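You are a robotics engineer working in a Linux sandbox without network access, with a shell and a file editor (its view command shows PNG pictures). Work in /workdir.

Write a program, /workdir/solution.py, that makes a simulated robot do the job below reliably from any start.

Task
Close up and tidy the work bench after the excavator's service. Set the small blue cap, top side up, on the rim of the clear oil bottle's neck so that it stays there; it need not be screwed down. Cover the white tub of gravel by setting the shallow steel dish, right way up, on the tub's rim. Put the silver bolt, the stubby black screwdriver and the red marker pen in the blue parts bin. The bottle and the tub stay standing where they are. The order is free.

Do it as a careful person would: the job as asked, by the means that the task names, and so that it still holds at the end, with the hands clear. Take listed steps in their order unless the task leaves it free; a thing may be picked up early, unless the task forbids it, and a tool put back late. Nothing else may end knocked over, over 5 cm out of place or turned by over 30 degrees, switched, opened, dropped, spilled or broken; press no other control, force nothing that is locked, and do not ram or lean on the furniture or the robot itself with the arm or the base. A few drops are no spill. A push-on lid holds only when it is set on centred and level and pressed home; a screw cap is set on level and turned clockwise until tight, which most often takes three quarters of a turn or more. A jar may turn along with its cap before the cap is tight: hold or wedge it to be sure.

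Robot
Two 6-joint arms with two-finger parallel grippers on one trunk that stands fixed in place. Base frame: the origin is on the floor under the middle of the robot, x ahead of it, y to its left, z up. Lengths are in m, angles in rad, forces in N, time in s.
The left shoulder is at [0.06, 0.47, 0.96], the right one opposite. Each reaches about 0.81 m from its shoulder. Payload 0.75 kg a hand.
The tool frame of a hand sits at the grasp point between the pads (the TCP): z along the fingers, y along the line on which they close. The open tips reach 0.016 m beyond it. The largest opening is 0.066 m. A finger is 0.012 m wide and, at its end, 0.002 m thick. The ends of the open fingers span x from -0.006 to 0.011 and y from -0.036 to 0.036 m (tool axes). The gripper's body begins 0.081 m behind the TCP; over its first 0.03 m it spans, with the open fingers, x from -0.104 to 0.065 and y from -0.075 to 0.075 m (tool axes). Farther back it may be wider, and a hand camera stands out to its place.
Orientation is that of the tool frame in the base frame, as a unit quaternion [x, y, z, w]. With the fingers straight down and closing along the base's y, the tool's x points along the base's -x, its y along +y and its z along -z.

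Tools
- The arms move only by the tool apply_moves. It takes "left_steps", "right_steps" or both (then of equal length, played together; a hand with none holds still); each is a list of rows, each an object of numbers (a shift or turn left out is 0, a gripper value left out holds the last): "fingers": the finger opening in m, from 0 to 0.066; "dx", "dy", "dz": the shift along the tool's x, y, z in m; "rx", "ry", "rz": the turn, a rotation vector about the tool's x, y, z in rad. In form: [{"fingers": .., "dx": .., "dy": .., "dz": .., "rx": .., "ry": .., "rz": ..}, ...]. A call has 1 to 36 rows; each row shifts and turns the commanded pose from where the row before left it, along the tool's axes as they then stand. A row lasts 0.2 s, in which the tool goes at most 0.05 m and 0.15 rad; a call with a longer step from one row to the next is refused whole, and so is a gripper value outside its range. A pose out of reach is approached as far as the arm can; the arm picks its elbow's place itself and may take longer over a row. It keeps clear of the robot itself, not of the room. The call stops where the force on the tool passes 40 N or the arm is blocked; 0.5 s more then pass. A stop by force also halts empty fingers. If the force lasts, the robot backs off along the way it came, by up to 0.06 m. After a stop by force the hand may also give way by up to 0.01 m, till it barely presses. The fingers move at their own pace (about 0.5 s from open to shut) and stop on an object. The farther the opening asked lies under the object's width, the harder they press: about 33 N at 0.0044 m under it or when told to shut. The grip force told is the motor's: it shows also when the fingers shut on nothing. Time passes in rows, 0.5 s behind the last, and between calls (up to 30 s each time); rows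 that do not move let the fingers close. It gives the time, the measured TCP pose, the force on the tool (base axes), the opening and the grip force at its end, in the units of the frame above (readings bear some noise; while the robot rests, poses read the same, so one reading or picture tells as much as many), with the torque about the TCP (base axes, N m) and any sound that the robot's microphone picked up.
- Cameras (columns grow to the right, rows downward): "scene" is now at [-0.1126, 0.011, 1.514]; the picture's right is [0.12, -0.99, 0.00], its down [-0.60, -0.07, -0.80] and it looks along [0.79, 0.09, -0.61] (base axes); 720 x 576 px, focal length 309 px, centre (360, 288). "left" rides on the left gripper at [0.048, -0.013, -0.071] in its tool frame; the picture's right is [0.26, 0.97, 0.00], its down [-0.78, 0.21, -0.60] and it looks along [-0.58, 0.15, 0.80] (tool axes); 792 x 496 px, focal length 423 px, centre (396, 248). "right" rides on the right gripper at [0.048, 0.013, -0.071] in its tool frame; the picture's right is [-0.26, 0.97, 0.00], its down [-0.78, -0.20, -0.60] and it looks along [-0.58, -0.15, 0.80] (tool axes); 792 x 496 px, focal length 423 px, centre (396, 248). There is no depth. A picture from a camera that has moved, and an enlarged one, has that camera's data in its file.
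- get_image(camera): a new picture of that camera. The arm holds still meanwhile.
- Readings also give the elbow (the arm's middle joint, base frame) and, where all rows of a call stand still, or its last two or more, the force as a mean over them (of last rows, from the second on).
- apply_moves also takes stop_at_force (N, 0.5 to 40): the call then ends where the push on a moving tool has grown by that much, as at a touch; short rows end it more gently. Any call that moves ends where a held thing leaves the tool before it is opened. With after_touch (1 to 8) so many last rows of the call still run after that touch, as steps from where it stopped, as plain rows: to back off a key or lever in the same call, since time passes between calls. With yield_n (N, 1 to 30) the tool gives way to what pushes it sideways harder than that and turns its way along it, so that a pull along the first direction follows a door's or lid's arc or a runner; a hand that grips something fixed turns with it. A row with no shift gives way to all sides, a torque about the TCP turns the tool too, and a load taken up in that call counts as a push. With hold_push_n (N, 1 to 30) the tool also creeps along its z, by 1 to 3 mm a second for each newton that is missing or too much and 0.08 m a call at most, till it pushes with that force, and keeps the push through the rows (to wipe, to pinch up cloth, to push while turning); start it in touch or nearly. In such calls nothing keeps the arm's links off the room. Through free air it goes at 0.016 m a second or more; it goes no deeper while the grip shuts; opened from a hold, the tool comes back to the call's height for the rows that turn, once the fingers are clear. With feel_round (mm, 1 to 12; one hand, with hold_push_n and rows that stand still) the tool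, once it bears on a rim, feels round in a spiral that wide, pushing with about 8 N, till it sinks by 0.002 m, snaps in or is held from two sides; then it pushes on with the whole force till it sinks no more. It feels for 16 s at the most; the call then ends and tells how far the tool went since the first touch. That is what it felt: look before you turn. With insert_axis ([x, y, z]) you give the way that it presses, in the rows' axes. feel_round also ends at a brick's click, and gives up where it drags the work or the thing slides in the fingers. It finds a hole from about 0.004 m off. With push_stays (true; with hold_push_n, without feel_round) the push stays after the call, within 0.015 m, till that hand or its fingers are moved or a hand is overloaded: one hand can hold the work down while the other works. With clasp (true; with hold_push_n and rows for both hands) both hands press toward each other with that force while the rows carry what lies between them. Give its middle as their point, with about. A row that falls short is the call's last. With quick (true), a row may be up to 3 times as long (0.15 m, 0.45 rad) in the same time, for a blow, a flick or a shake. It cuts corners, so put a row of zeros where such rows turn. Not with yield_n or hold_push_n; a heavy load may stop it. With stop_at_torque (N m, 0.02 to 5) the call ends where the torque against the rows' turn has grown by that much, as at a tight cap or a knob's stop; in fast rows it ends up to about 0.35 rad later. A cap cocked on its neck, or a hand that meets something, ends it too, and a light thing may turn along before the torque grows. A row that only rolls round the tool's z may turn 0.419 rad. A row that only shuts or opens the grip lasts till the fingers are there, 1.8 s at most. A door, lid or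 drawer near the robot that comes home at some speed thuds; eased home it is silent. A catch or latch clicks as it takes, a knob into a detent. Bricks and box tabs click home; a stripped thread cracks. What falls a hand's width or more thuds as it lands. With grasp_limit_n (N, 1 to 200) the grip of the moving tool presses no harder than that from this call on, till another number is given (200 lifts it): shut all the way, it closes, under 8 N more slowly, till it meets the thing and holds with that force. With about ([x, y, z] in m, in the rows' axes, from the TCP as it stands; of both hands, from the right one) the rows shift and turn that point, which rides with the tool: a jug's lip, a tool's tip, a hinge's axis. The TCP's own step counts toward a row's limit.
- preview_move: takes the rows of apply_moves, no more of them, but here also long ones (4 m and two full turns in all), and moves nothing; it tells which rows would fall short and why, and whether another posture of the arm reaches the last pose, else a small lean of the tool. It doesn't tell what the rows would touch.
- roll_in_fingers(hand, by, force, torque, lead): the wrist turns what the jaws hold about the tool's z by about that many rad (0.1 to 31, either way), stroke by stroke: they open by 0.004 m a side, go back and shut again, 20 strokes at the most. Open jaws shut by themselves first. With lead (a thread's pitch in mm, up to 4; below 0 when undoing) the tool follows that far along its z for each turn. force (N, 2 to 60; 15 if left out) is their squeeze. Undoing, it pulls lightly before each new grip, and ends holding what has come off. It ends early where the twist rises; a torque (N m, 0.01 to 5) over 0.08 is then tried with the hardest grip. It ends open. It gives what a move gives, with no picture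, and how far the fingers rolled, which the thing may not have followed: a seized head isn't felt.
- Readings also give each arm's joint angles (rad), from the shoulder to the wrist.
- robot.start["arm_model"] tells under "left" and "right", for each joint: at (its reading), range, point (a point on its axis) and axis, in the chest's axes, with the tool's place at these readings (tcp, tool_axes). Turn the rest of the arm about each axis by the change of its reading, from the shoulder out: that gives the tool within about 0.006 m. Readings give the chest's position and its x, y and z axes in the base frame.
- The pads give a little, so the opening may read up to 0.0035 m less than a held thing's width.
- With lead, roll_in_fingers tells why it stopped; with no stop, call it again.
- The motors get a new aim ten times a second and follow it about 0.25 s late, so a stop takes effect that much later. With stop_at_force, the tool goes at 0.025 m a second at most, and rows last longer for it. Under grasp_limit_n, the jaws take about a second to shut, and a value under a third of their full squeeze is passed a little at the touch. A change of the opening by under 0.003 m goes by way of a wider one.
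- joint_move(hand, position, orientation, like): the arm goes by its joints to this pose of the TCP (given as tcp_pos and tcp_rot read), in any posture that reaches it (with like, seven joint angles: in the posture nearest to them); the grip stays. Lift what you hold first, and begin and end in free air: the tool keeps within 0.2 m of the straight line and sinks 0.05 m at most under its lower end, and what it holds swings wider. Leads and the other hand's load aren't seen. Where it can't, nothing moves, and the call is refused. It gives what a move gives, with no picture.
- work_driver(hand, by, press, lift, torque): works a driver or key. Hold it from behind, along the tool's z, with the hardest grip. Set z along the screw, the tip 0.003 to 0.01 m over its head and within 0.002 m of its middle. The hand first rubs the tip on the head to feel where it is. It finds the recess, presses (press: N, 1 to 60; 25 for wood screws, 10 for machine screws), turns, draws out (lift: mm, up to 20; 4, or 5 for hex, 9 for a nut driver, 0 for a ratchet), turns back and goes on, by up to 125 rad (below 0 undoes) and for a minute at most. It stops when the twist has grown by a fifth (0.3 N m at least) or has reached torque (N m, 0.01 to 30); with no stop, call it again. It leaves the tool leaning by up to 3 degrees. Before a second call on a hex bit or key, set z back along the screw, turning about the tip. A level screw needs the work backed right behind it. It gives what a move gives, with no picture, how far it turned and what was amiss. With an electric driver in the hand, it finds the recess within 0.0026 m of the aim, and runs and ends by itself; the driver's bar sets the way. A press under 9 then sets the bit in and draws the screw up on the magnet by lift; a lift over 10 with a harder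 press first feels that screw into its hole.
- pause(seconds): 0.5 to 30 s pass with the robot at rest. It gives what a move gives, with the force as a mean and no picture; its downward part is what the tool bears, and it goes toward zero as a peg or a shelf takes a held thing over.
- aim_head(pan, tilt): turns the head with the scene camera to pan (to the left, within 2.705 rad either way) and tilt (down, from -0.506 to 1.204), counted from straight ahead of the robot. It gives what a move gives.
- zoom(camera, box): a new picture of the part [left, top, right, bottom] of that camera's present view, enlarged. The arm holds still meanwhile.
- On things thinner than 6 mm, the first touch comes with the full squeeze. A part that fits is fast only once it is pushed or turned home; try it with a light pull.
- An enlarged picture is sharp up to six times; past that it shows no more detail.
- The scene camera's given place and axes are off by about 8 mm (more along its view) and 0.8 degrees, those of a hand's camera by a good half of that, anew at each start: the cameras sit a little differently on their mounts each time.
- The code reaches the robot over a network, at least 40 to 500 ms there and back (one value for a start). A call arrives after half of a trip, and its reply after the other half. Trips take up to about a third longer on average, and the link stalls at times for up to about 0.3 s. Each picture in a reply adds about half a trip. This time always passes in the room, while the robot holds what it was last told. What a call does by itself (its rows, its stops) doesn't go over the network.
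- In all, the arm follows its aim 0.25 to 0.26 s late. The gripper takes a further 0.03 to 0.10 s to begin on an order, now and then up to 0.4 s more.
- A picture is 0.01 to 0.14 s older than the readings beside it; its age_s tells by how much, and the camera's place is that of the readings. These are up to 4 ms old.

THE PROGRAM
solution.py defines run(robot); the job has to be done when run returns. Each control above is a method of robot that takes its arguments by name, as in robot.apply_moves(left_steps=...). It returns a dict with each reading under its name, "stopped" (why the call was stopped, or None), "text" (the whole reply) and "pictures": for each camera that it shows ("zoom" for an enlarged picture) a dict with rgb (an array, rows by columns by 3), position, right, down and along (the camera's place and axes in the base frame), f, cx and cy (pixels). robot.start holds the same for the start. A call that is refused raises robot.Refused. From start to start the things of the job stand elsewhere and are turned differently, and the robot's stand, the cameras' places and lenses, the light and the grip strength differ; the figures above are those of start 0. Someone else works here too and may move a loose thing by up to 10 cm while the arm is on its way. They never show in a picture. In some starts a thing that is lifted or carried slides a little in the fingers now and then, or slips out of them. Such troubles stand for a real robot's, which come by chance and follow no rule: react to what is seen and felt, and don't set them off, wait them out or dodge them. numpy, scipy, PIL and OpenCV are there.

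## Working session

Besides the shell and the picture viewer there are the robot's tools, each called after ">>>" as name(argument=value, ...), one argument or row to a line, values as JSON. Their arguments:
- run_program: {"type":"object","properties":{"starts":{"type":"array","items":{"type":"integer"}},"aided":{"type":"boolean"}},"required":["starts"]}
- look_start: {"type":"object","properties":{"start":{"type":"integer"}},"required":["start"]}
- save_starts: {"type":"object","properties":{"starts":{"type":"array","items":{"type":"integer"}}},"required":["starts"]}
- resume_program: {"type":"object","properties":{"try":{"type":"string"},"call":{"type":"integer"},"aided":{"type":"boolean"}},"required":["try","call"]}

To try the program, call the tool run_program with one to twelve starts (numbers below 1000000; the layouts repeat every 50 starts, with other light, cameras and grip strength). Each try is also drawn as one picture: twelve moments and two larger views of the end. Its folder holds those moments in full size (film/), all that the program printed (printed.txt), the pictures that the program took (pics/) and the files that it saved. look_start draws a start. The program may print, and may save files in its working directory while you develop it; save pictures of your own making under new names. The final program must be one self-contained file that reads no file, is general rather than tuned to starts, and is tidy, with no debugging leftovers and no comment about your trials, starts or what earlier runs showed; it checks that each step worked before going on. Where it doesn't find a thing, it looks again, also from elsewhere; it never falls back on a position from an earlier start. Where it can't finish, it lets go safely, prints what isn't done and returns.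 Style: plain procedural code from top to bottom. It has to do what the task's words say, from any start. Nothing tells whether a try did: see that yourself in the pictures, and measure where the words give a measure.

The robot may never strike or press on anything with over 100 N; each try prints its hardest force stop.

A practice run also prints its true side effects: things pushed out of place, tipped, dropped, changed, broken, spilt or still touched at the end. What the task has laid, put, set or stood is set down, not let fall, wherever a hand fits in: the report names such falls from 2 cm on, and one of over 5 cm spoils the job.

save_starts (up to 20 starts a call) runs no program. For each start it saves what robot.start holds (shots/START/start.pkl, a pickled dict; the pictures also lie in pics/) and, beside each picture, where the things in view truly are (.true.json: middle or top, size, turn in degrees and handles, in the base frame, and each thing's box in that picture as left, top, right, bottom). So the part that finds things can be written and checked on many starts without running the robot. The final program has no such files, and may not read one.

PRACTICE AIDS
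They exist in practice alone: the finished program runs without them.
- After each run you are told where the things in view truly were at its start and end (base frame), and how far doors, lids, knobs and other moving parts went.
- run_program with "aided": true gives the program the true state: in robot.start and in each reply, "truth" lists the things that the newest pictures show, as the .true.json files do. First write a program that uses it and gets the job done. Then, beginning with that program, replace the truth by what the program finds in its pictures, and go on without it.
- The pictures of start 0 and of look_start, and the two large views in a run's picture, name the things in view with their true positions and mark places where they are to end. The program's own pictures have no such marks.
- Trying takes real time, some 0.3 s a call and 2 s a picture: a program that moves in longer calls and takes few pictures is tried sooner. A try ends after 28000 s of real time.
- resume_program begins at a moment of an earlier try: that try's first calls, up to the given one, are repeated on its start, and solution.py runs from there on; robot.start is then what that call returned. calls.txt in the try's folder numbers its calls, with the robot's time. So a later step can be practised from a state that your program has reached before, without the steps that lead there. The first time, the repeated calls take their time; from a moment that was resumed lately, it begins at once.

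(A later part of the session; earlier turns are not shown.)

```bash
cd /workdir/dev; cat parts/00_head.py parts/10_geometry.py parts/20_arm.py parts/30_calib.py
```

```text
"""Close up and tidy the work bench: cap on the bottle, dish on the tub, small things in the bin.

Poses are 4 x 4 matrices in the base frame; most helpers also take whole arrays of them.
"""
from itertools import product
from types import SimpleNamespace

import cv2
import numpy as np
from scipy import ndimage
from scipy.optimize import least_squares
from scipy.spatial import ConvexHull
from scipy.spatial.transform import Rotation

X, Y, Z = 0, 1, 2
HANDS = ("left", "right")
BENCH = 0.9
BENCH_SPAN = ((0.15, 0.85), (-0.75, 0.75))


class Setback(Exception):
    """A step did not go as planned; the text says how."""


# ---------------------------------------------------------------- geometry

def shift(x=0.0, y=0.0, z=0.0):
    offset = np.stack(np.broadcast_arrays(x, y, z), -1)
    pose = np.tile(np.eye(4), offset.shape[:-1] + (1, 1))
    pose[..., :3, 3] = offset
    return pose


def spin(axis, angle):
    i, j = (axis + 1) % 3, (axis + 2) % 3
    pose = np.tile(np.eye(4), np.shape(angle) + (1, 1))
    pose[..., i, i] = pose[..., j, j] = np.cos(angle)
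    pose[..., j, i] = np.sin(angle)
    pose[..., i, j] = -np.sin(angle)
    return pose


def make_pose(position, rotation):
    pose = shift(*np.moveaxis(np.asarray(position, float), -1, 0))
    pose[..., :3, :3] = rotation.as_matrix()
    return pose


def nudge(step):
    """The pose that shifts by step[:3] and turns by the rotation vector step[3:]."""
    step = np.asarray(step, float)
    return make_pose(step[..., :3], Rotation.from_rotvec(step[..., 3:]))


def step_between(start, end):
    """The inverse of nudge: what leads from one pose to the other, in the first one's axes."""
    change = np.linalg.inv(start) @ end
    return np.concatenate([change[..., :3, 3], Rotation.from_matrix(change[..., :3, :3]).as_rotvec()], -1)


def carried(pose, points):
    return points @ np.swapaxes(pose[..., :3, :3], -1, -2) + pose[..., None, :3, 3]


def length(vectors):
    return np.sqrt(np.sum(np.square(vectors), -1))


def lattice(*axes):
    return np.stack(np.meshgrid(*axes, indexing="ij"), -1)


def project(view, points):
    local = (points - view.pose[:3, 3]) @ view.pose[:3, :3]
    return view.centre + view.f * local[..., :2] / np.maximum(local[..., 2:], 1e-4)


def sight(view, pixels):
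    """The directions of pixels in the camera's own axes."""
    slope = (pixels - view.centre) / view.f
    return np.concatenate([slope, np.ones_like(slope[..., :1])], -1)


def meet_level(camera, directions, height):
    """Where lines of sight from a camera pose meet the level plane at this height."""
    origin = camera[..., None, :3, 3]
    along = carried(camera, directions) - origin
    return origin + along * (height - origin[..., 2:]) / np.minimum(along[..., 2:], -1e-3)


def sample(image, pixels):
    """An image's values at a list or a table of pixels; zero outside it."""
    pixels = np.clip(pixels, -9, 9999).astype(np.float32)
    if pixels.ndim == 2:
        return ndimage.map_coordinates(image, pixels.T[::-1], order=1)
    return cv2.remap(image, pixels[..., 0], pixels[..., 1], cv2.INTER_LINEAR)


def in_frame(view, pixels, margin=2):
    size = np.array(view.rgb.shape[1::-1])
    return np.all((pixels > margin) & (pixels < size - 1 - margin), -1)


# ---------------------------------------------------------------- the arms

SHOULDER = {"left": (0.06, 0.47, 0.96), "right": (0.06, -0.47, 0.96)}
UPPER_ARM, FOREARM, WRIST_TO_TCP = 0.30585, 0.300, 0.1997
JOINT_LOW = np.array([-1.6, -1.2, 0.0, -2.0, 0.3, -2.92])
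JOINT_HIGH = np.array([1.6, 1.36, 2.6, 2.0, 2.1, 2.92])
LEAST_BEND, STRETCHED = 0.32, 0.8
DOWN = spin(Y, np.pi)
FULL_GAP = 0.066
JOINT_SAG = np.array([0, 0.01, 0.005, 0, 0, 0])


def arm_frames(hand, joints):
    """The poses of the elbow, the wrist and the tool."""
    waist, shoulder, elbow, twist, bend, roll = np.moveaxis(joints, -1, 0)
    upper = shift(*SHOULDER[hand]) @ spin(Z, waist) @ spin(Y, shoulder) @ shift(z=UPPER_ARM)
    fore = upper @ spin(Y, elbow) @ shift(z=FOREARM)
    return upper, fore, fore @ spin(Z, twist) @ spin(Y, bend) @ spin(Z, roll) @ shift(z=WRIST_TO_TCP)


def wrist_offset(hand, tool):
    return tool[..., :3, 3] - WRIST_TO_TCP * tool[..., :3, Z] - SHOULDER[hand]


def arm_joints(hand, tool, least_bend=0.0):
    """The joint angles, elbow up, that bring the tool to this pose or as near as they can."""
    wrist = wrist_offset(hand, tool)
    cosine = (length(wrist) ** 2 - UPPER_ARM ** 2 - FOREARM ** 2) / (2 * UPPER_ARM * FOREARM)
    elbow = np.arccos(np.clip(cosine, -1, np.cos(least_bend)))
    shoulder = (np.arctan2(length(wrist[..., :2]), wrist[..., Z])
                - np.arctan2(FOREARM * np.sin(elbow), UPPER_ARM + FOREARM * np.cos(elbow)))
    waist = np.arctan2(wrist[..., Y], wrist[..., X])
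    rest = spin(Y, -shoulder - elbow) @ spin(Z, -waist) @ tool
    return np.stack([waist, shoulder, elbow, np.arctan2(rest[..., 1, 2], rest[..., 0, 2]),
                     np.arccos(np.clip(rest[..., 2, 2], -1, 1)),
                     np.arctan2(rest[..., 2, 1], -rest[..., 2, 0])], -1)


def true_tool(arm, joints):
    """Where the tool really is at these joint readings, by the arm's calibrated errors."""
    return shift(*arm.error[6:9]) @ arm_frames(arm.hand, joints + arm.error[:6])[2]


def joints_for(arm, tool):
    """The joint readings at which the tool really is at this pose. The elbow is never stretched out."""
    return arm_joints(arm.hand, shift(*-arm.error[6:9]) @ tool, LEAST_BEND) - arm.error[:6]


def tool_now(arm):
    return true_tool(arm, arm.joints)


def read_tool(reply, hand):
    return make_pose(reply[hand + "_tcp_pos"], Rotation.from_quat(reply[hand + "_tcp_rot"]))


def new_arm(hand, start):
    tool = read_tool(start, hand)
    joints = arm_joints(hand, tool)
    return SimpleNamespace(hand=hand, joints=joints, command=joints, reading=tool,
                           reading_error=np.zeros(6), reading_checks=0.3 * np.eye(6, 7),
                           gap=start[hand + "_finger_gap"], error=np.zeros(15), sightings=[],
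                           mount=np.linalg.inv(tool) @ new_view(start["pictures"][hand]).pose,
                           bench=None, load=None, load_pose=None, stiff=False)


def play(world, arm, rows):
    """Send rows to one arm and take in the readings."""
    try:
        reply = world.robot.apply_moves(**{arm.hand + "_steps": rows})
    except world.robot.Refused as refusal:
        raise Setback(f"a move of the {arm.hand} arm was refused: {refusal}") from refusal
    arm.reading = read_tool(reply, arm.hand)
    arm.joints = arm_joints(arm.hand, shift(*arm.reading_error[:3]) @ arm.reading @ shift(*arm.reading_error[3:]))
    arm.gap = reply[arm.hand + "_finger_gap"]
    if reply["stopped"]:
        arm.command = arm.joints
        raise Setback(f"the {arm.hand} arm was stopped: {reply['stopped']}")


def slack(joints):
    """How far friction lets each joint trail its command; at the shoulder this grows with the reach."""
    reach = UPPER_ARM * np.sin(joints[1]) + FOREARM * np.sin(joints[1] + joints[2])
    return np.array([2, 2 + 34 * reach, 6, 2, 2, 2]) / 1000


def rows_along(hand, commands, speed):
    """Evenly paced rows for apply_moves that lead through these joint commands."""
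    tools = arm_frames(hand, commands)[2]
    steps = step_between(tools[:-1], tools[1:])
    sizes = [length(steps[:, :3]), 0.35 * length(steps[:, 3:]), 0.3 * length(np.diff(commands, axis=0))]
    travel = np.r_[0, np.cumsum(np.max(sizes, 0) + 1e-9)]
    count = int(travel[-1] / (0.2 * speed)) + 1
    shares = np.ones(count) if count < 4 else np.r_[0.3, 0.7, np.ones(count - 2), 0.7, 0.3]
    marks = np.r_[0, np.cumsum(shares)] * travel[-1] / count
    tools = arm_frames(hand, np.stack([np.interp(marks, travel, column) for column in commands.T], -1))[2]
    return [dict(zip(("dx", "dy", "dz", "rx", "ry", "rz"), step))
            for step in step_between(tools[:-1], tools[1:]).tolist()]


def drive(world, arm, path, speed):
    """Move through these joint readings, leading each joint by its slack in its way of turning."""
    commands, heading = [arm.command], np.zeros(6)
    turned_at = farthest = arm.joints
    for joints in path:
        turning = (np.abs(joints - farthest) > 0.001) & (np.sign(joints - farthest) != heading)
        heading = np.where(turning, np.sign(joints - farthest), heading)
        turned_at = np.where(turning, farthest, turned_at)
        farthest = np.where((joints - farthest) * heading > 0, joints, farthest)
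        commands.append(np.where(heading == 0, arm.command, joints - JOINT_SAG + heading * slack(joints)))
    rows = rows_along(arm.hand, np.array(commands), speed)
    for first in range(0, len(rows), 36):
        play(world, arm, rows[first:first + 36])
    # Moves are relative, so the command that the robot really holds is inferred from the readings.
    lead, limit = commands[-1] + JOINT_SAG - arm.joints, slack(arm.joints)
    sliding = (arm.joints - turned_at) * heading > 0.003
    lead = np.where(sliding, 0.25 * lead + 0.75 * heading * limit, np.clip(lead, -limit, limit))
    arm.command = arm.joints - JOINT_SAG + lead


def stairs(start, path):
    """The same way in small steps, in which shoulder and elbow of a stretched arm take turns."""
    steps = []
    for before, after in zip([start, *path], path):
        if before[2] < STRETCHED and np.prod((after - before)[1:3]) < 0:
            steps.append((before + after) / 2)
            steps[-1][1:3] = np.minimum(before, after)[1:3] - 0.002
        steps.append(after)
    return steps


def follow(world, arm, path, speed):
    """Drive along a path. When shoulder and elbow of a stretched arm turn against each other, their friction
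    alone can read as a force that stops it. Such a stiff arm goes by stairs from then on."""
    if arm.stiff and min(joints[2] for joints in [arm.joints, *path]) < STRETCHED:
        path, speed = stairs(arm.joints, path), min(speed, 0.06)
    try:
        drive(world, arm, path, speed)
    except Setback as setback:
        if arm.stiff or arm.joints[2] > STRETCHED or "force" not in str(setback):
            raise
        arm.stiff = True
        follow(world, arm, path[length(np.array(path) - arm.joints).argmin():], speed)


def straight(arm, start, end):
    """The joint readings along a straight line between two tool poses."""
    step = step_between(start, end)
    count = int(max(length(step[:3]) / 0.006, length(step[3:]) / 0.04)) + 1
    return joints_for(arm, start @ nudge(np.linspace(0, 1, count + 1)[1:, None] * step))


def move_straight(world, arm, tool, speed=0.05):
    follow(world, arm, straight(arm, tool_now(arm), tool), speed)


def settle(world, arm, tool, within):
    """Bring the tool to a pose close by and correct it until the readings agree, but never force it."""
    corrected = 0.0
    for attempt in range(6):
        miss = step_between(tool_now(arm), tool)
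        if corrected > 0.008 or (length(miss[:3]) < within * (1 + attempt / 8) and length(miss[3:]) < 0.03):
            return
        corrected += length(miss[:3]) * (attempt > 0)
        move_straight(world, arm, tool)


def set_fingers(world, arm, gap):
    play(world, arm, [{"fingers": float(gap)}])


# ---------------------------------------------------------------- cameras and calibration
# The given places of the cameras and the arms' readings are off by up to centimetres. The cloudy
# pattern of the bench top is matched between the scene camera and the hand cameras, and those
# errors are solved for.

MAP_STEP = 0.0015
MAP_GRID = lattice(np.arange(0.15, 0.95, MAP_STEP), np.arange(-0.85, 0.85, MAP_STEP), BENCH)[:, :, 0]
PATCH = 12
MATCHES_KEPT = 48
SCENE_SPREAD = np.repeat([0.008, 0.014], 3)
# An arm's errors: six joint offsets, the shift of its base, the shift and turn of its camera.
ARM_SPREAD = np.r_[0.012, 0.006, 0.006, np.repeat([0.035, 0.005], 3), 0.003, 0.003, 0.008, np.full(3, 0.006)]


def new_view(picture):
    axes = np.array([picture["right"], picture["down"], picture["along"]], float).T
    return SimpleNamespace(rgb=picture["rgb"], f=picture["f"], arm=None, bench=None,
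                           centre=np.array([picture["cx"], picture["cy"]]) - 0.5,
                           pose=make_pose(picture["position"], Rotation.from_matrix(axes)))


def scene_camera(world):
    return world.scene_given @ nudge(world.scene_error)


def hand_camera(arm, joints):
    return true_tool(arm, joints) @ arm.mount @ nudge(arm.error[9:])


def shows_bench(view, points):
    near = length(points - view.pose[:3, 3]) < 3.5 * (view.pose[2, 3] - BENCH)
    return near & in_frame(view, project(view, points))


def bench_pattern(view, grid):
    """The fine pattern of the bare bench top at the grid's points, and where the view shows it."""
    bare = shows_bench(view, grid)
    blur = max(0.4 * view.f * MAP_STEP / np.median(length(grid[bare] - view.pose[:3, 3])), 0.3)
    colour = np.log(sample(cv2.GaussianBlur(view.rgb.astype(np.float32), (0, 0), blur), project(view, grid)) + 5)
    light = colour.mean(-1)
    slope = np.hypot(*np.gradient(cv2.GaussianBlur(light, (0, 0), 1.0)))
    bare &= (light > np.log(50)) & (light < np.log(250)) & (slope < 0.02)
    bare &= np.abs(colour[..., 2] - colour[..., 0] - 0.1) < 0.35
    bare = cv2.erode(bare.astype(np.float32), np.ones((5, 5)))

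    def local_mean(values, size):
        return cv2.GaussianBlur(values * bare, (0, 0), size) / (cv2.GaussianBlur(bare, (0, 0), size) + 1e-6)

    pattern = (local_mean(light, 0.8) - local_mean(light, 3)) * bare
    return pattern / (np.sqrt(local_mean(pattern ** 2, 5)) + 1e-3), bare


def peak_offset(before, peak, after):
    return 0.5 * (before - after) / np.minimum(before - 2 * peak + after, -1e-9)


def mapped_to_bench(world, points):
    """The map is drawn by the scene camera's given pose; this is where its points really lie."""
    return meet_level(scene_camera(world), carried(np.linalg.inv(world.scene_given), points), BENCH)


def match_bench(world, view, reach):
    """Lines of sight of a hand view, each with the point of the bench map that it shows."""
    shown = np.argwhere(shows_bench(view, mapped_to_bench(world, MAP_GRID[::8, ::8]))) * 8
    if len(shown) < 60:
        return None
    low, high = shown.min(0), shown.max(0)
    grid = mapped_to_bench(world, MAP_GRID[low[0]:high[0] + 1, low[1]:high[1] + 1])
    pattern, bare = bench_pattern(view, grid)
    bench_map = np.pad(world.bench_map, reach)[low[0]:, low[1]:]
    stride = int(np.clip(np.sqrt(bare.sum() / 350), 5, 20))
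    cover = cv2.blur(bare, (2 * PATCH, 2 * PATCH))[PATCH:-PATCH:stride, PATCH:-PATCH:stride]
    cells, found = [], []
    for i, j in np.argwhere(cover > 0.65) * stride:
        patch = pattern[i:i + 2 * PATCH, j:j + 2 * PATCH]
        area = bench_map[i:i + 2 * (PATCH + reach), j:j + 2 * (PATCH + reach)]
        score = cv2.matchTemplate(area, patch, cv2.TM_CCORR) / (np.sum(patch ** 2) + 1e-6)
        a, b = np.unravel_index(score.argmax(), score.shape)
        if score[a, b] > 0.3 and 0 < min(a, b) and max(a, b) < 2 * reach:
            cells.append((i + PATCH, j + PATCH))
            found.append((i + PATCH - reach + a + peak_offset(*score[a - 1:a + 2, b]),
                          j + PATCH - reach + b + peak_offset(*score[a, b - 1:b + 2])))
    if len(cells) < 20:
        return None
    cells, found = np.array(cells), np.array(found)
    agree = np.flatnonzero(cv2.findHomography(cells.astype(float), found, cv2.RANSAC, 1.5, maxIters=5000)[1])
    if len(agree) < max(20, (0.5 if reach < PATCH else 0.12) * len(cells)):
        return None
    kept = agree[np.linspace(0, len(agree) - 1, MATCHES_KEPT).astype(int)]
    return SimpleNamespace(joints=view.joints, weight=min(np.sqrt(len(agree)) * stride / 140, 1),
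                           directions=sight(view, project(view, grid[tuple(cells[kept].T)])),
                           points=MAP_GRID[low[0], low[1], :2] + found[kept] * MAP_STEP)


def calibrate(world, arms, with_scene=False):
    """Fit the errors of these arms, and maybe of the scene camera, to all bench matches so far."""
    data = [{key: np.array([vars(seen)[key] for seen in arm.sightings])
             for key in ("joints", "directions", "points", "weight")} for arm in arms]
    spread = np.concatenate([ARM_SPREAD] * len(arms) + [SCENE_SPREAD] * with_scene)

    def misfit(scaled):
        errors = scaled * spread
        if with_scene:
            world.scene_error = errors[-6:]
        parts = [scaled]
        for index, (arm, seen) in enumerate(zip(arms, data)):
            arm.error = errors[15 * index:15 * index + 15]
            points = meet_level(hand_camera(arm, seen["joints"]), seen["directions"], BENCH)
            mapped = meet_level(world.scene_given, carried(np.linalg.inv(scene_camera(world)), points), BENCH)
            miss = (mapped[..., :2] - seen["points"]) / 0.001
            tamed = miss / (1 + length(miss)[..., None] ** 2) ** 0.25
            parts.append((tamed * seen["weight"][:, None, None]).ravel())
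        return np.concatenate(parts)

    start = np.concatenate([arm.error for arm in arms] + [world.scene_error] * with_scene)
    misfit(least_squares(misfit, start / spread, ftol=1e-4, max_nfev=25).x)


def register(world, view, reach):
    """Match a hand view to the bench map and refine its arm's calibration by it."""
    view.pose = hand_camera(view.arm, view.joints)
    seen = match_bench(world, view, reach)
    if seen is not None:
        view.arm.sightings = [old for old in view.arm.sightings if old.joints is not view.joints] + [seen]
        calibrate(world, [view.arm])
        view.pose = hand_camera(view.arm, view.joints)


def bench_colour(view, usual=None):
    """The logarithm of the bench top's colour in this view. A camera's tint stays, its exposure varies."""
    points = MAP_GRID[100:400:4, 150:-150:4]
    colours = np.log(sample(view.rgb, project(view, points))[shows_bench(view, points)] + 8.0)
    if usual is None:
        return np.median(colours[(np.ptp(colours, axis=1) < 0.45) & (colours.mean(1) > 4.2)], 0)
    excess = colours - usual
    excess = excess[(np.ptp(excess, axis=1) < 0.07) & (excess.mean(1) > -0.5)]
    return usual + (np.median(excess) if len(excess) > 100 else 0)


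def postures(world):
    return {hand: (arm.joints, arm.gap) for hand, arm in world.arms.items()}


def check_reading(arm, tool):
    """Fit the offsets, one in base axes and one in tool axes, by which readings differ from the pictures' data."""
    check = np.c_[np.eye(3), arm.reading[:3, :3], tool[:3, 3] - arm.reading[:3, 3]]
    arm.reading_checks = np.vstack([arm.reading_checks, check])
    arm.reading_error = np.linalg.lstsq(arm.reading_checks[:, :6], arm.reading_checks[:, 6], rcond=None)[0]


def hand_view(world, arm):
    view = new_view(world.robot.get_image(camera=arm.hand)["pictures"][arm.hand])
    tool = view.pose @ np.linalg.inv(arm.mount)
    check_reading(arm, tool)
    view.joints = arm.joints = arm_joints(arm.hand, tool)
    view.arm, view.postures, view.pose = arm, postures(world), hand_camera(arm, view.joints)
    return view


def scene_view(world, box):
    view = new_view(world.robot.zoom(camera="scene", box=[float(side) for side in box])["pictures"]["zoom"])
    if world.scene_given is None:
        world.scene_given = view.pose
    view.postures, view.pose = postures(world), scene_camera(world)
    return view


def scene_close_up(world, points):
    """The scene camera's picture, enlarged as far as it still shows all these points."""
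    whole = new_view(world.robot.start["pictures"]["scene"])
    whole.pose, size = scene_camera(world), np.array(whole.rgb.shape[1::-1])
    pixels = project(whole, points)
    half = size / 2 * np.clip(np.max(np.ptp(pixels, axis=0) / size), 1 / 6, 1)
    middle = np.clip((pixels.min(0) + pixels.max(0)) / 2, half, size - half)
    return scene_view(world, np.r_[middle - half, middle + half])


def bench_view(world):
    """The whole bench from the scene camera, put together from six enlarged pictures."""
    rows, columns = world.robot.start["pictures"]["scene"]["rgb"].shape[:2]
    width, height = columns / 3, rows / 3
    tiles = [[scene_view(world, (i * width, (j + 0.5) * height, (i + 1) * width, (j + 1.5) * height))
              for i in range(3)] for j in range(2)]
    view = tiles[0][0]
    view.rgb = np.vstack([np.hstack([tile.rgb for tile in row]) for row in tiles])
    return view
```

```bash
cd /workdir/dev; cat parts/40_shapes.py parts/50_see.py
```

```text
# ---------------------------------------------------------------- shapes and clearances
# A thing's frame has z up. It lies in the middle of the underside, or for the three long things
# in the middle of the axis, with x along it.

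CAP_RADIUS, CAP_HEIGHT, CAP_HOLLOW = 0.017, 0.016, 0.01
DISH_RADIUS, DISH_HEIGHT, DISH_FOOT, DISH_FLARE = 0.0747, 0.042, 0.01, 0.35
# The dish droops in the fingers; holding it level all the same takes this much more reach.
DISH_DROOP = 0.012
TUB_RADIUS, TUB_HEIGHT = 0.05825, 0.085
BOTTLE_HEIGHT = 0.188
BIN_HALF, BIN_HEIGHT, BIN_FRONT, BIN_FLOOR = np.array([0.117, 0.075]), 0.125, 0.064, 0.005
# Upright prisms: middle along x, half length, half width, corner radius, top.
PRISMS = {"cap": [(0, CAP_RADIUS, CAP_RADIUS, CAP_RADIUS, CAP_HEIGHT)],
          "dish": [(0, DISH_RADIUS, DISH_RADIUS, DISH_RADIUS, DISH_HEIGHT)],
          "tub": [(0, TUB_RADIUS, TUB_RADIUS, TUB_RADIUS, TUB_HEIGHT)],
          "bottle": [(0, 0.034, 0.034, 0.034, 0.16), (0, 0.017, 0.017, 0.017, BOTTLE_HEIGHT)],
          "bin": [(0, *BIN_HALF, 0.003, BIN_HEIGHT)],
          "marker": [(0, 0.0675, 0.009, 0.003, 0.009)],
          "screwdriver": [(0.02, 0.0275, 0.004, 0.003, 0.003), (-0.0215, 0.0265, 0.018, 0.008, 0.017)],
          "bolt": [(0, 0.029, 0.007, 0.003, 0.008)]}
GOALS = {"marker": "bin", "screwdriver": "bin", "bolt": "bin", "dish": "tub", "cap": "bottle"}
SEAT_HEIGHT = {"tub": TUB_HEIGHT - DISH_FOOT, "bottle": BOTTLE_HEIGHT - CAP_HOLLOW}
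# How far a cover may lie aside of its seat, above it and tilted.
SEAT_TOLERANCE = {"cap": (0.004, 0.006, 0.14), "dish": (0.009, 0.006, 0.09)}
ROUND = ("cap", "dish", "tub", "bottle")
# How the long things lie on a level surface.
RESTING = {"marker": shift(z=0.009), "screwdriver": shift(z=0.013) @ spin(Y, 0.11), "bolt": shift(z=0.0073) @ spin(Y, 0.065)}


def ring(radius, height, count=24):
    return spin(Z, np.linspace(0, 2 * np.pi, count, endpoint=False))[:, :3, X] * radius + [0, 0, height]


def rod(*sections):
    """Points round an axis along x, from pairs of place and radius."""
    places, radii = np.transpose(sections)
    between = np.union1d(places, np.arange(places[0], places[-1] - 0.007, 0.014))
    return np.vstack([ring(np.interp(place, places, radii), place, 8)[:, ::-1] for place in between])


def block(low, high, step=0.02):
    axes = [np.linspace(a, b, int(np.ceil((b - a) / step - 0.4)) + 1) for a, b in zip(low, high)]
    return lattice(*axes).reshape(-1, 3)


HULLS = {"cap": np.vstack([ring(CAP_RADIUS, 0, 8), ring(CAP_RADIUS, CAP_HEIGHT, 8)]),
         "dish": np.vstack([ring(0.045, 0, 12), ring(0.065, DISH_FOOT), ring(DISH_RADIUS, DISH_HEIGHT)]),
         "tub": np.vstack([ring(0.05, 0), ring(TUB_RADIUS, TUB_HEIGHT)]),
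         "bottle": np.vstack([ring(0.033, 0), ring(0.033, 0.13), ring(0.014, BOTTLE_HEIGHT)]),
         "bin": block((*-BIN_HALF, 0), (*BIN_HALF, BIN_HEIGHT), 0.1),
         "marker": rod((-0.0675, 0.0085), (0.0675, 0.009)),
         "screwdriver": rod((-0.0475, 0.012), (-0.04, 0.017), (-0.02, 0.017), (0.004, 0.014), (0.0475, 0.003)),
         "bolt": rod((-0.029, 0.009), (-0.022, 0.009), (0.029, 0.005))}
BIN_WALLS = [block((x, y, 0), (x + 0.077, y, BIN_HEIGHT), 0.1) for x in (-0.116, -0.039, 0.039) for y in (-0.073, 0.073)]
BIN_WALLS += [block((x, -0.073, 0), (x, 0.073, top), 0.1) for x, top in ((-0.115, BIN_HEIGHT), (0.112, BIN_FRONT))]
PAD_MIDDLE, TIP = 0.0025, 0.016
FINGER = np.array([(x, y, z) for z in (TIP, 0.003, -0.012, -0.027, -0.042, -0.058)
                   for x in (np.interp(z, (-0.05, TIP), (-0.029, -0.004)), np.interp(z, (-0.05, TIP), (0.033, 0.009)))
                   for y in (0, np.interp(z, (-0.04, TIP), (0.027, 0.003)))])
FINGER_ROOT = np.array([(-0.015, 0.05, -0.05), (0.012, 0.05, -0.052)])
HAND_PARTS = [block((-0.03, -0.075, -0.1), (0.03, 0.075, -0.073)),
              block((0.043, -0.03, -0.095), (0.065, 0.03, -0.068)),
              block((-0.104, -0.024, -0.141), (-0.052, 0.024, -0.1)),
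              block((-0.028, -0.028, -0.22), (0.028, 0.028, -0.125), 0.045)]
LINK = np.vstack([ring(0.04, height, 4) for height in np.linspace(0.06 - FOREARM, 0, 6)])


def hand_points(gap):
    finger = FINGER + [0, gap / 2, 0]
    return np.vstack([finger, finger * [1, -1, 1], *HAND_PARTS])


def resting(name):
    return RESTING.get(name, np.eye(4))


def over_bin(world, poses):
    if "bin" not in world.things:
        return np.zeros(poses.shape[:-2], bool)
    local = carried(np.linalg.inv(world.things["bin"]), poses[..., None, :3, 3])[..., 0, :2]
    return np.all(np.abs(local) < BIN_HALF, -1)


def edge_distance(beside, above):
    return np.sqrt(np.maximum(beside, 0) ** 2 + np.maximum(above, 0) ** 2) + np.minimum(np.maximum(beside, above), 0)


def clearance(world, points, ignore, over):
    """The least distance of each row of points from the things; below zero inside one of them.

    The bin counts as solid, except for the rows that are over it: for those, all round it is wall."""
    points = np.moveaxis(points, -1, 0).astype(np.float32)
    low, high = points.min(1).T, points.max(1).T
    least = np.full(points.shape[1], 0.05)
    for name, pose in world.things.items():
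        hull = carried(pose, HULLS[name])
        near = np.all((low < hull.max(0) + 0.05) & (high > hull.min(0) - 0.05), 1)
        if name in ignore or not near.any():
            continue
        back = np.linalg.inv(pose).astype(np.float32)
        x, y, z = np.tensordot(back[:3, :3], points[..., near], 1) + back[:3, 3, None, None]
        for middle, half_length, half_width, radius, top in np.float32(PRISMS[name]):
            beside = edge_distance(np.abs(x - middle) - half_length + radius, np.abs(y) - half_width + radius) - radius
            if name == "bin":
                inward = np.minimum(half_length - 0.005 + x, half_width - 0.005 - np.abs(y))
                beside = np.where(over[:, None], inward - 0.02 * np.maximum(top - z, 0), beside)
                front = edge_distance(half_length - 0.012 - x, z - BIN_FRONT - 0.003)
                least = np.minimum(least, np.where(over, front.min(1), least))
            least = np.minimum(least, edge_distance(beside, z - top).min(1))
    return least


def strains(world, arm, tools, gap, load=None, load_poses=None, ignore=(), room=0.02):
    """How hard each tool pose is in several respects: 0 is at ease, 1 is the limit."""
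    joints = joints_for(arm, tools)
    reserve = DISH_DROOP if load == "dish" and not arm.load else 0
    reach = length(wrist_offset(arm.hand, shift(*-arm.error[6:9]) @ tools)) + reserve
    points = np.concatenate([carried(tools, hand_points(gap)), carried(arm_frames(arm.hand, joints)[1], LINK)], 1)
    ignore, over = (load, *ignore), over_bin(world, tools)
    terms = [np.interp(reach, (0.54, 0.584, 0.593, 0.598, 1.6), (0, 1, 1.03, 1.3, 40)),
             1 - np.minimum(joints - JOINT_LOW, JOINT_HIGH - joints).min(-1) / 0.15,
             1 - (clearance(world, points, ignore, over) - 0.003) / room,
             1 - (points[:, 2 * len(FINGER):, Z].min(-1) - BENCH - 0.025) / 0.03]
    if load:
        terms.append(1 - clearance(world, carried(tools @ load_poses, HULLS[load]), ignore, over) / (0.6 * room))
    return np.maximum(np.stack(terms, -1), 0)


def cost_of(terms):
    return np.sum(np.minimum(terms, 1) ** 2 + 40 * np.maximum(terms - 1, 0), -1)


# ---------------------------------------------------------------- finding things in pictures
# A thing is known by its outline and by spots of colour, given here in millimetres. A guessed pose
# is scored by how well both fit a picture; parts that are hidden count neither for nor against it.

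BLUE, OTHER, RED, AMBER, WHITE, DARK, GLINT, BLACK, PLAIN = range(2, 11)
UNDECIDED = 0.3
PASS_MARK = {"bin": 0.27, "tub": 0.17, "dish": 0.25, "bottle": 0.15, "cap": 0.38,
             "marker": 0.35, "screwdriver": 0.17, "bolt": 0.2}


def hoop(height, radius, faces=(90, -90), count=20):
    """A round edge: points, tangents and the normals of its two faces, tilted up by these degrees."""
    outward = ring(1, 0, count)
    normals = [outward * np.cos(tilt) + [0, 0, np.sin(tilt)] for tilt in np.radians(faces)]
    return np.stack([ring(radius / 1000, height / 1000, count), np.cross([0, 0, 1], outward), *normals], 1)


def crease(start, end, faces=((0, 0, 1), (0, 0, -1)), count=5):
    """A straight edge, in the same form as a hoop."""
    points = np.linspace(start, end, 2 * count + 1)[1::2] / 1000
    along = np.subtract(end, start) / length(np.subtract(end, start))
    return np.stack(np.broadcast_arrays(points, along, *np.array(faces)), 1)


def looks(grain, edges, flanks, spots, lying=False):
    """Flanks are (height, radius, height, radius, count). Spots are (colour, x, y, z, way toward the camera)."""
    sides = [(*point, (r1 - r0) / (h1 - h0)) for h0, r0, h1, r1, count in flanks
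             for point in np.linspace((h0, r0), (h1, r1), count) / 1000]
    return SimpleNamespace(edges=np.vstack(edges).astype(np.float32), sides=np.float32(sides).reshape(-1, 3),
                           colours=np.array(spots)[:, 0].astype(int), spots=np.float32(spots)[:, 1:] / 1000,
                           grain=grain / 1000, frame=spin(Y, np.pi / 2 * lying))


def bin_looks(a=115.5, b=72.5, a0=112.5, b0=70.5, top=125):
    down = (0, 0, -1)
    edges = [crease((-a, -b, top), (-a, b, top), count=9), crease((111, -60, 63.5), (111, 60, 63.5), count=9)]
    for side in (1, -1):
        edges += [crease((-a, side * b, top), (a, side * b, top), count=12),
                  crease((-a0, side * b0, 0), (a0, side * b0, 0), (down, (0, side, 0)), 8),
                  crease((side * a0, -b0, 0), (side * a0, b0, 0), (down, (side, 0, 0)))]
        edges += [crease((end * a0, side * b0, 0), (end * a, side * b, top), ((end, 0, 0), (0, side, 0)))
                  for end in (1, -1)]
    spots = [(BLUE, x, y, z, 0) for x in (-100, 0, 100) for y, z in ((-68, 110), (68, 110), (-60, 15), (60, 15))]
    return looks(8, edges, [], [(BLUE, 0, 0, 40, 0), (BLUE, -110, 0, 110, 0)] + spots)


TOP, BOTTOM, BAND = (0, 90), (0, -90), (0, 0)
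LOOKS = {
    "bin": bin_looks(),
    "tub": looks(5, [hoop(85, 58.4, count=40), hoop(0, 49.7, BOTTOM, 24)], [(10, 51.3, 75, 57, 5)],
                 [(WHITE, 0, 0, *spot) for spot in ((70, 0), (25, 52), (55, 55), (80, -50))]),
    "dish": looks(5, [hoop(41.5, 74.9, count=48), hoop(14, 62.3, (155, 155), 28), hoop(10.5, 63, (-20, -20), 32)], [],
                  [(WHITE, 0, 0, *spot) for spot in ((30, 0), (14, -40), (30, -68), (42, 50))]
                  + [(WHITE, *point, 0) for point in ring(55, 40, 4)]),
    "bottle": looks(3, [hoop(172.5, 17, TOP, 24), hoop(170.9, 17, BOTTOM, 24), hoop(188, 14, count=6),
                        hoop(5, 33, BOTTOM, 12)],
                    [(15, 32.7, 110, 32.7, 6), (140, 28, 160, 18, 2)],
                    [(AMBER, 0, 0, *spot) for spot in ((100, 0), (90, -15), (12, 32))]
                    + [(BLUE, 0, 0, 171, 16), (BLUE, 0, 0, 171, 15)]),
    "cap": looks(3, [hoop(15.7, 16.6, TOP, 28), hoop(0, 16.5, BOTTOM, 28)], [(4, 17.2, 12, 17.2, 2)],
                 [(BLUE, 0, 0, 16, 0), (BLUE, 0, 0, 6, 16)] + [(BLUE, *point, 0) for point in ring(11, 16, 4)]
                 + [(OTHER, *point, 0) for point in ring(32, 8, 4)]),
    "marker": looks(4, [hoop(-67.5, 7.8, BOTTOM, 10), hoop(-59.7, 8.5, BAND, 10), hoop(18.8, 8.7, BAND, 10),
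                        hoop(67.7, 7, TOP, 10)], [(-56, 8.5, 14, 8.5, 9), (26, 8.8, 62, 9.2, 5)],
                    [(WHITE, 0, 0, place, 8.5) for place in (0, -25, -50, 12)]
                    + [(RED, 0, 0, place, 8.5) for place in (-64, 26, 44, 60)], lying=True),
    "screwdriver": looks(3, [hoop(-43.2, 15, BAND, 14), hoop(3.1, 12.9, TOP, 14), hoop(32.4, 1.5, BAND, 4)],
                         [(-40, 17.6, -22, 17.5, 5), (-17, 16.5, -8, 14.2, 3), (9, 1.7, 30, 1.7, 4), (36, 2.2, 43, 1.6, 2)],
                         [(DARK, 0, 0, place, 13) for place in (-4, -15, -26, -37)]
                         + [(GLINT, 0, 0, 19, 0), (GLINT, 0, 0, 28, 0), (BLACK, 0, 0, 39, 0)], lying=True),
    "bolt": looks(2.5, [hoop(-28.3, 8.4, BOTTOM, 12), hoop(-21.8, 8.4, TOP, 12), hoop(29.1, 4, TOP, 8)],
                  [(-16, 3.3, 25, 3.3, 9)],
                  [(GLINT, 0, 0, place, 0) for place in (0, -14, 12, 23)]
                  + [(PLAIN, 6, y, place, 0) for y, place in ((-17, 5), (17, 5), (0, 48), (0, -50))], lying=True)}


def ramp(values, low, high):
    return np.clip((values - low) / (high - low), 0, 1)


def screen(world, view, name):
    """For each pixel, how far away the nearest arm part or other thing is."""
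    solids = [carried(pose, solid) for other, pose in world.things.items() if other != name
              for solid in (BIN_WALLS if other == "bin" else [HULLS[other]])]
    for hand, (joints, gap) in view.postures.items():
        arm = world.arms[hand]
        tool = true_tool(arm, joints)
        finger = np.vstack([FINGER, FINGER_ROOT]) + [0, gap / 2, 0]
        solids += [carried(tool, finger), carried(tool, finger * [1, -1, 1])]
        if arm is not view.arm:
            solids += [carried(tool, part) for part in HAND_PARTS]
            solids += [carried(frame, LINK) for frame in arm_frames(hand, joints + arm.error[:6])[:2]]
    depth = np.full(view.rgb.shape[:2], 9, np.float32)
    for points in sorted(solids, key=lambda points: -length(points.mean(0) - view.pose[:3, 3])):
        ahead = points[(points - view.pose[:3, 3]) @ view.pose[:3, Z] > 0.004]
        if len(ahead) > 2:
            corners = np.clip(project(view, ahead), -9999, 9999).round().astype(np.int32)
            cv2.fillConvexPoly(depth, cv2.convexHull(corners), float(length(points.mean(0) - view.pose[:3, 3])))
    return cv2.copyMakeBorder(cv2.erode(depth, np.ones((3, 3)))[1:-1, 1:-1], 1, 1, 1, 1, cv2.BORDER_CONSTANT, value=0)


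def window(world, view, name, points, grain):
    """The part of a view round these points at about a grain to the pixel, with maps of edges and colours."""
    distance = length(points - view.pose[:3, 3])
    ahead = (points - view.pose[:3, 3]) @ view.pose[:3, Z] > 0.3 * distance
    if not ahead.any():
        return None
    scale = min(np.median(distance[ahead]) / (view.f * grain), 1.0)
    pixels = project(view, points[ahead])
    low, high = np.clip([pixels.min(0) - 9 / scale, pixels.max(0) + 9 / scale], 0, view.rgb.shape[1::-1]).astype(int)
    if np.min(high - low) * scale < 16:
        return None
    if view.bench is None:
        view.bench = bench_colour(view, view.arm.bench if view.arm else world.bench)
    part = SimpleNamespace(**vars(view))
    part.rgb = cv2.resize(view.rgb[low[1]:high[1], low[0]:high[0]], None, fx=scale, fy=scale, interpolation=cv2.INTER_AREA)
    part.f, part.centre = view.f * scale, (view.centre - low + 0.5) * scale - 0.5
    part.depth = screen(world, part, name)
    colour = np.log(cv2.GaussianBlur(part.rgb.astype(np.float32), (0, 0), 0.6) + 8) - np.float32(view.bench)
    across, down = cv2.Sobel(colour, -1, 1, 0) / 8, cv2.Sobel(colour, -1, 0, 1) / 8
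    xx, yy, xy = (cv2.transform(term, np.ones((1, 3)) / 3) for term in (across * across, down * down, across * down))
    energy = xx + yy
    norm = np.sqrt((energy + 1e-7) * (cv2.dilate(energy, np.ones((5, 5))) + 0.025 ** 2))
    red, green, blue = cv2.split(colour)
    light, warmth = (red + green + blue) / 3, red - blue
    relief = light - cv2.GaussianBlur(light, (0, 0), max(4, 0.003 / grain))
    neutral = 1 - ramp(np.abs(warmth - 0.05), 0.17, 0.3)
    part.maps = {0: (xx - yy) / norm, 1: 2 * xy / norm,
                 BLUE: ramp(-warmth, 0.08, 0.3),
                 OTHER: 1 - ramp(-warmth, 0.08, 0.3),
                 RED: ramp(red - np.maximum(green, blue), 0.2, 0.45),
                 AMBER: ramp(warmth, 0.12, 0.25) * (1 - ramp(red - green, 0.3, 0.45)),
                 WHITE: neutral * np.maximum(ramp(warmth, 0, 0.08) * ramp(light, -0.45, -0.2), ramp(light, 0.15, 0.35)),
                 DARK: neutral * ramp(warmth, 0, 0.08) * ramp(-light, 0.05, 0.25),
                 GLINT: neutral * ramp(relief, 0.03, 0.17),
                 BLACK: ramp(-relief, 0.08, 0.3),
                 PLAIN: 1 - ramp(np.sqrt(energy), 0.03, 0.08)}
    return part


def evidence(name, view, poses, edges=True):
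    """How well each pose fits a window by colour and by outline (above 0 is in favour), and the share in sight."""
    model = LOOKS[name]
    local = (np.linalg.inv(view.pose) @ poses @ model.frame).astype(np.float32)
    eye = -np.einsum("nij,ni->nj", local[:, :3, :3], local[:, :3, 3])
    away = np.maximum(length(eye[:, :2]), 1e-3)[:, None, None]
    toward = eye[:, None] * np.float32([1, 1, 0]) / away

    def lookup(points):
        seen = carried(local, points)
        pixels = np.float32(view.centre) + np.float32(view.f) * seen[..., :2] / np.maximum(seen[..., 2:], 1e-3)
        return seen, pixels, sample(view.depth, pixels) > length(seen)

    _, pixels, visible = lookup(model.spots[:, :3] + toward * model.spots[:, 3:])
    fit = np.zeros(visible.shape)
    for colour in set(model.colours):
        fit[:, model.colours == colour] = sample(view.maps[colour], pixels[:, model.colours == colour])
    colour_score = np.mean((fit - 0.5) * visible, 1)
    DEBUG[5:] = [pixels, fit, visible]
    if not edges:
        return colour_score, visible.mean(1), None
    points, tangents = (np.broadcast_to(model.edges[:, k], (len(poses), len(model.edges), 3)) for k in (0, 1))
    facing = np.maximum(*(eye @ model.edges[:, k].T - np.sum(model.edges[:, 0] * model.edges[:, k], 1)
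                          for k in (2, 3))) > 0
    height, radius, slope = model.sides.T[..., None]
    lean = np.clip((radius + slope * (eye[:, None, 2:] - height)) / away, -1, 1)
    upward = np.float32([0, 0, 1])
    for side in (1, -1):
        outward = lean * toward + side * np.sqrt(1 - lean ** 2) * np.cross(upward, toward)
        points = np.concatenate([points, outward * radius + upward * height], 1)
        tangents = np.concatenate([tangents, outward * slope + upward], 1)
        facing = np.concatenate([facing, np.abs(lean[..., 0]) < 1], 1)
    seen, pixels, visible = lookup(points)
    tangents = tangents @ np.swapaxes(local[:, :3, :3], 1, 2)
    u, v = (tangents[..., k] * seen[..., Z] - tangents[..., Z] * seen[..., k] for k in (X, Y))
    fit = -(sample(view.maps[0], pixels) * (u * u - v * v) + sample(view.maps[1], pixels) * 2 * u * v) / (u * u + v * v + 1e-12)
    share = (visible & facing) / np.maximum(facing.sum(1, keepdims=True), 1)
    DEBUG[:5] = [pixels, 0, fit, visible & facing, points]
    return colour_score, share.sum(1), np.sum((np.maximum(fit, 0) - UNDECIDED) * share, 1)


DEBUG = [0] * 8


def widened(points, margin):
    return (points[:, None] + margin * np.vstack([np.eye(3), -np.eye(3)[:2]])).reshape(-1, 3)


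def windows(world, views, name, pose, margin, grain):
    points = widened(carried(pose, HULLS[name]), margin)
    return [part for part in (window(world, view, name, points, grain) for view in views) if part]


def score(name, parts, poses, colour_weight=0.5):
    total = np.zeros(len(poses))
    for part in parts:
        colour, _, outline = evidence(name, part, poses)
        total += outline + colour_weight * colour
    return total


def refine(world, name, views, pose, spread, grains=(0.003, 0.0015, 0.0008), pivot=np.eye(4)):
    """The best pose near this one; spread is how far it may be off, in the axes of the pivot."""
    spread = np.array(spread, float)
    step, width = np.zeros(6), spread.copy()
    back = np.linalg.inv(pivot)
    for grain in grains:
        parts = windows(world, views, name, pose @ pivot @ nudge(step) @ back, 0.005 + 3 * width[:3].max(), grain)
        for _ in range(3):
            steps = step + width * world.random.normal(size=(160, 6)) * (np.arange(160) > 0)[:, None]
            fit = score(name, parts, pose @ pivot @ nudge(steps) @ back, colour_weight=0.1)
            fit -= 0.004 * np.sum((steps / (spread + 1e-9)) ** 2, 1)
            best = steps[np.argsort(-fit)[:12]]
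            step, width = best[:4].mean(0), 0.7 * best.std(0) + 0.3 * width
    return pose @ pivot @ nudge(step) @ back


def merit(world, name, views, pose):
    """By how much a pose fits better than it has to, and how many whole views of the thing that rests on."""
    total = share = 0.0
    for part in windows(world, views, name, pose, 0.02, LOOKS[name].grain / 3):
        colour, seen, outline = evidence(name, part, pose[None])
        total, share = total + outline[0] + 0.5 * colour[0], share + seen[0]
    return total - PASS_MARK[name] * share, share


def level_spread(name, spread):
    return spread * np.array([1, 1, 0, 0, 0, (name not in ROUND) / HULLS[name][:, X].max()])


def slide(world, name, views, pose, spread):
    """Refine the pose of a thing that lies or stands still: it can only shift sideways and turn."""
    grain = LOOKS[name].grain
    grains = [max(spread, grain / 2), max(spread / 2, grain / 3), grain / 4]
    return refine(world, name, views, pose, level_spread(name, spread), grains, np.linalg.inv(resting(name)))


def support(world, places):
    """The height of what a small thing would lie on at these places."""
    return BENCH + BIN_FLOOR * over_bin(world, shift(*places.T))


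def laid_down(world, name, poses):
    """How a thing will lie once it is let go from each of these poses."""
    places = shift(*poses[:, :2, 3].T, support(world, poses[:, :3, 3]))
    return places @ spin(Z, np.arctan2(poses[:, 1, X], poses[:, 0, X])) @ resting(name)


def room_to_lie(world, name, poses):
    return clearance(world, carried(poses, HULLS[name]), (name, "bin"), None)


def distinct(poses, apart, count):
    """The first few poses that differ from each other in place or heading."""
    kept = []
    while len(poses) and len(kept) < count:
        kept.append(poses[0])
        poses = poses[(length(poses[:, :3, 3] - poses[0, :3, 3]) > apart) | (poses[:, :3, X] @ poses[0, :3, X] < 0.8)]
    return np.array(kept)


def guesses(world, name, view, around, reach):
    """The few poses within reach of a point that fit this view best."""
    model, step, size = LOOKS[name], 1.3 * LOOKS[name].grain, HULLS[name].max(0)
    places = lattice(*(np.arange(max(middle - reach, low), min(middle + reach, high), step)
                       for middle, (low, high) in zip(around, BENCH_SPAN)), BENCH).reshape(-1, 3)
    places = places[shows_bench(view, places)]
    coarse, fine = (window(world, view, name, widened(places[::11], size.max()), grain)
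                    for grain in (model.grain, model.grain / 2))
    if coarse is None:
        return []
    if name in GOALS:
        places[:, Z] = support(world, places)
    keys = places + carried(resting(name) @ model.frame, model.spots[:1, :3])
    pixels = project(coarse, keys)
    places = places[(sample(coarse.maps[model.colours[0]], pixels) > 0.3)
                    & (sample(coarse.depth, pixels) > length(keys - view.pose[:3, 3]))]
    if not len(places):
        return []
    turns = 1 if name in ROUND else int(4 * size[X] / model.grain)
    poses = shift(*places.T)[:, None] @ (spin(Z, np.arange(turns) * 2 * np.pi / turns) @ resting(name))
    poses = poses.reshape(-1, 4, 4)
    colours = [evidence(name, coarse, batch, False)[0] for batch in np.array_split(poses, len(poses) // 20000 + 1)]
    poses = poses[np.argsort(-np.concatenate(colours))[:8000]]
    poses = distinct(poses[np.argsort(-score(name, [coarse], poses))], 2 * step, 100)
    jitter = world.random.normal(size=(60, 6)) * level_spread(name, 0.6 * step)
    poses = (poses[:, None] @ (np.linalg.inv(resting(name)) @ nudge(jitter) @ resting(name))).reshape(-1, 4, 4)
    return distinct(poses[np.argsort(-score(name, [fine], poses))], 4 * step, 3)
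```

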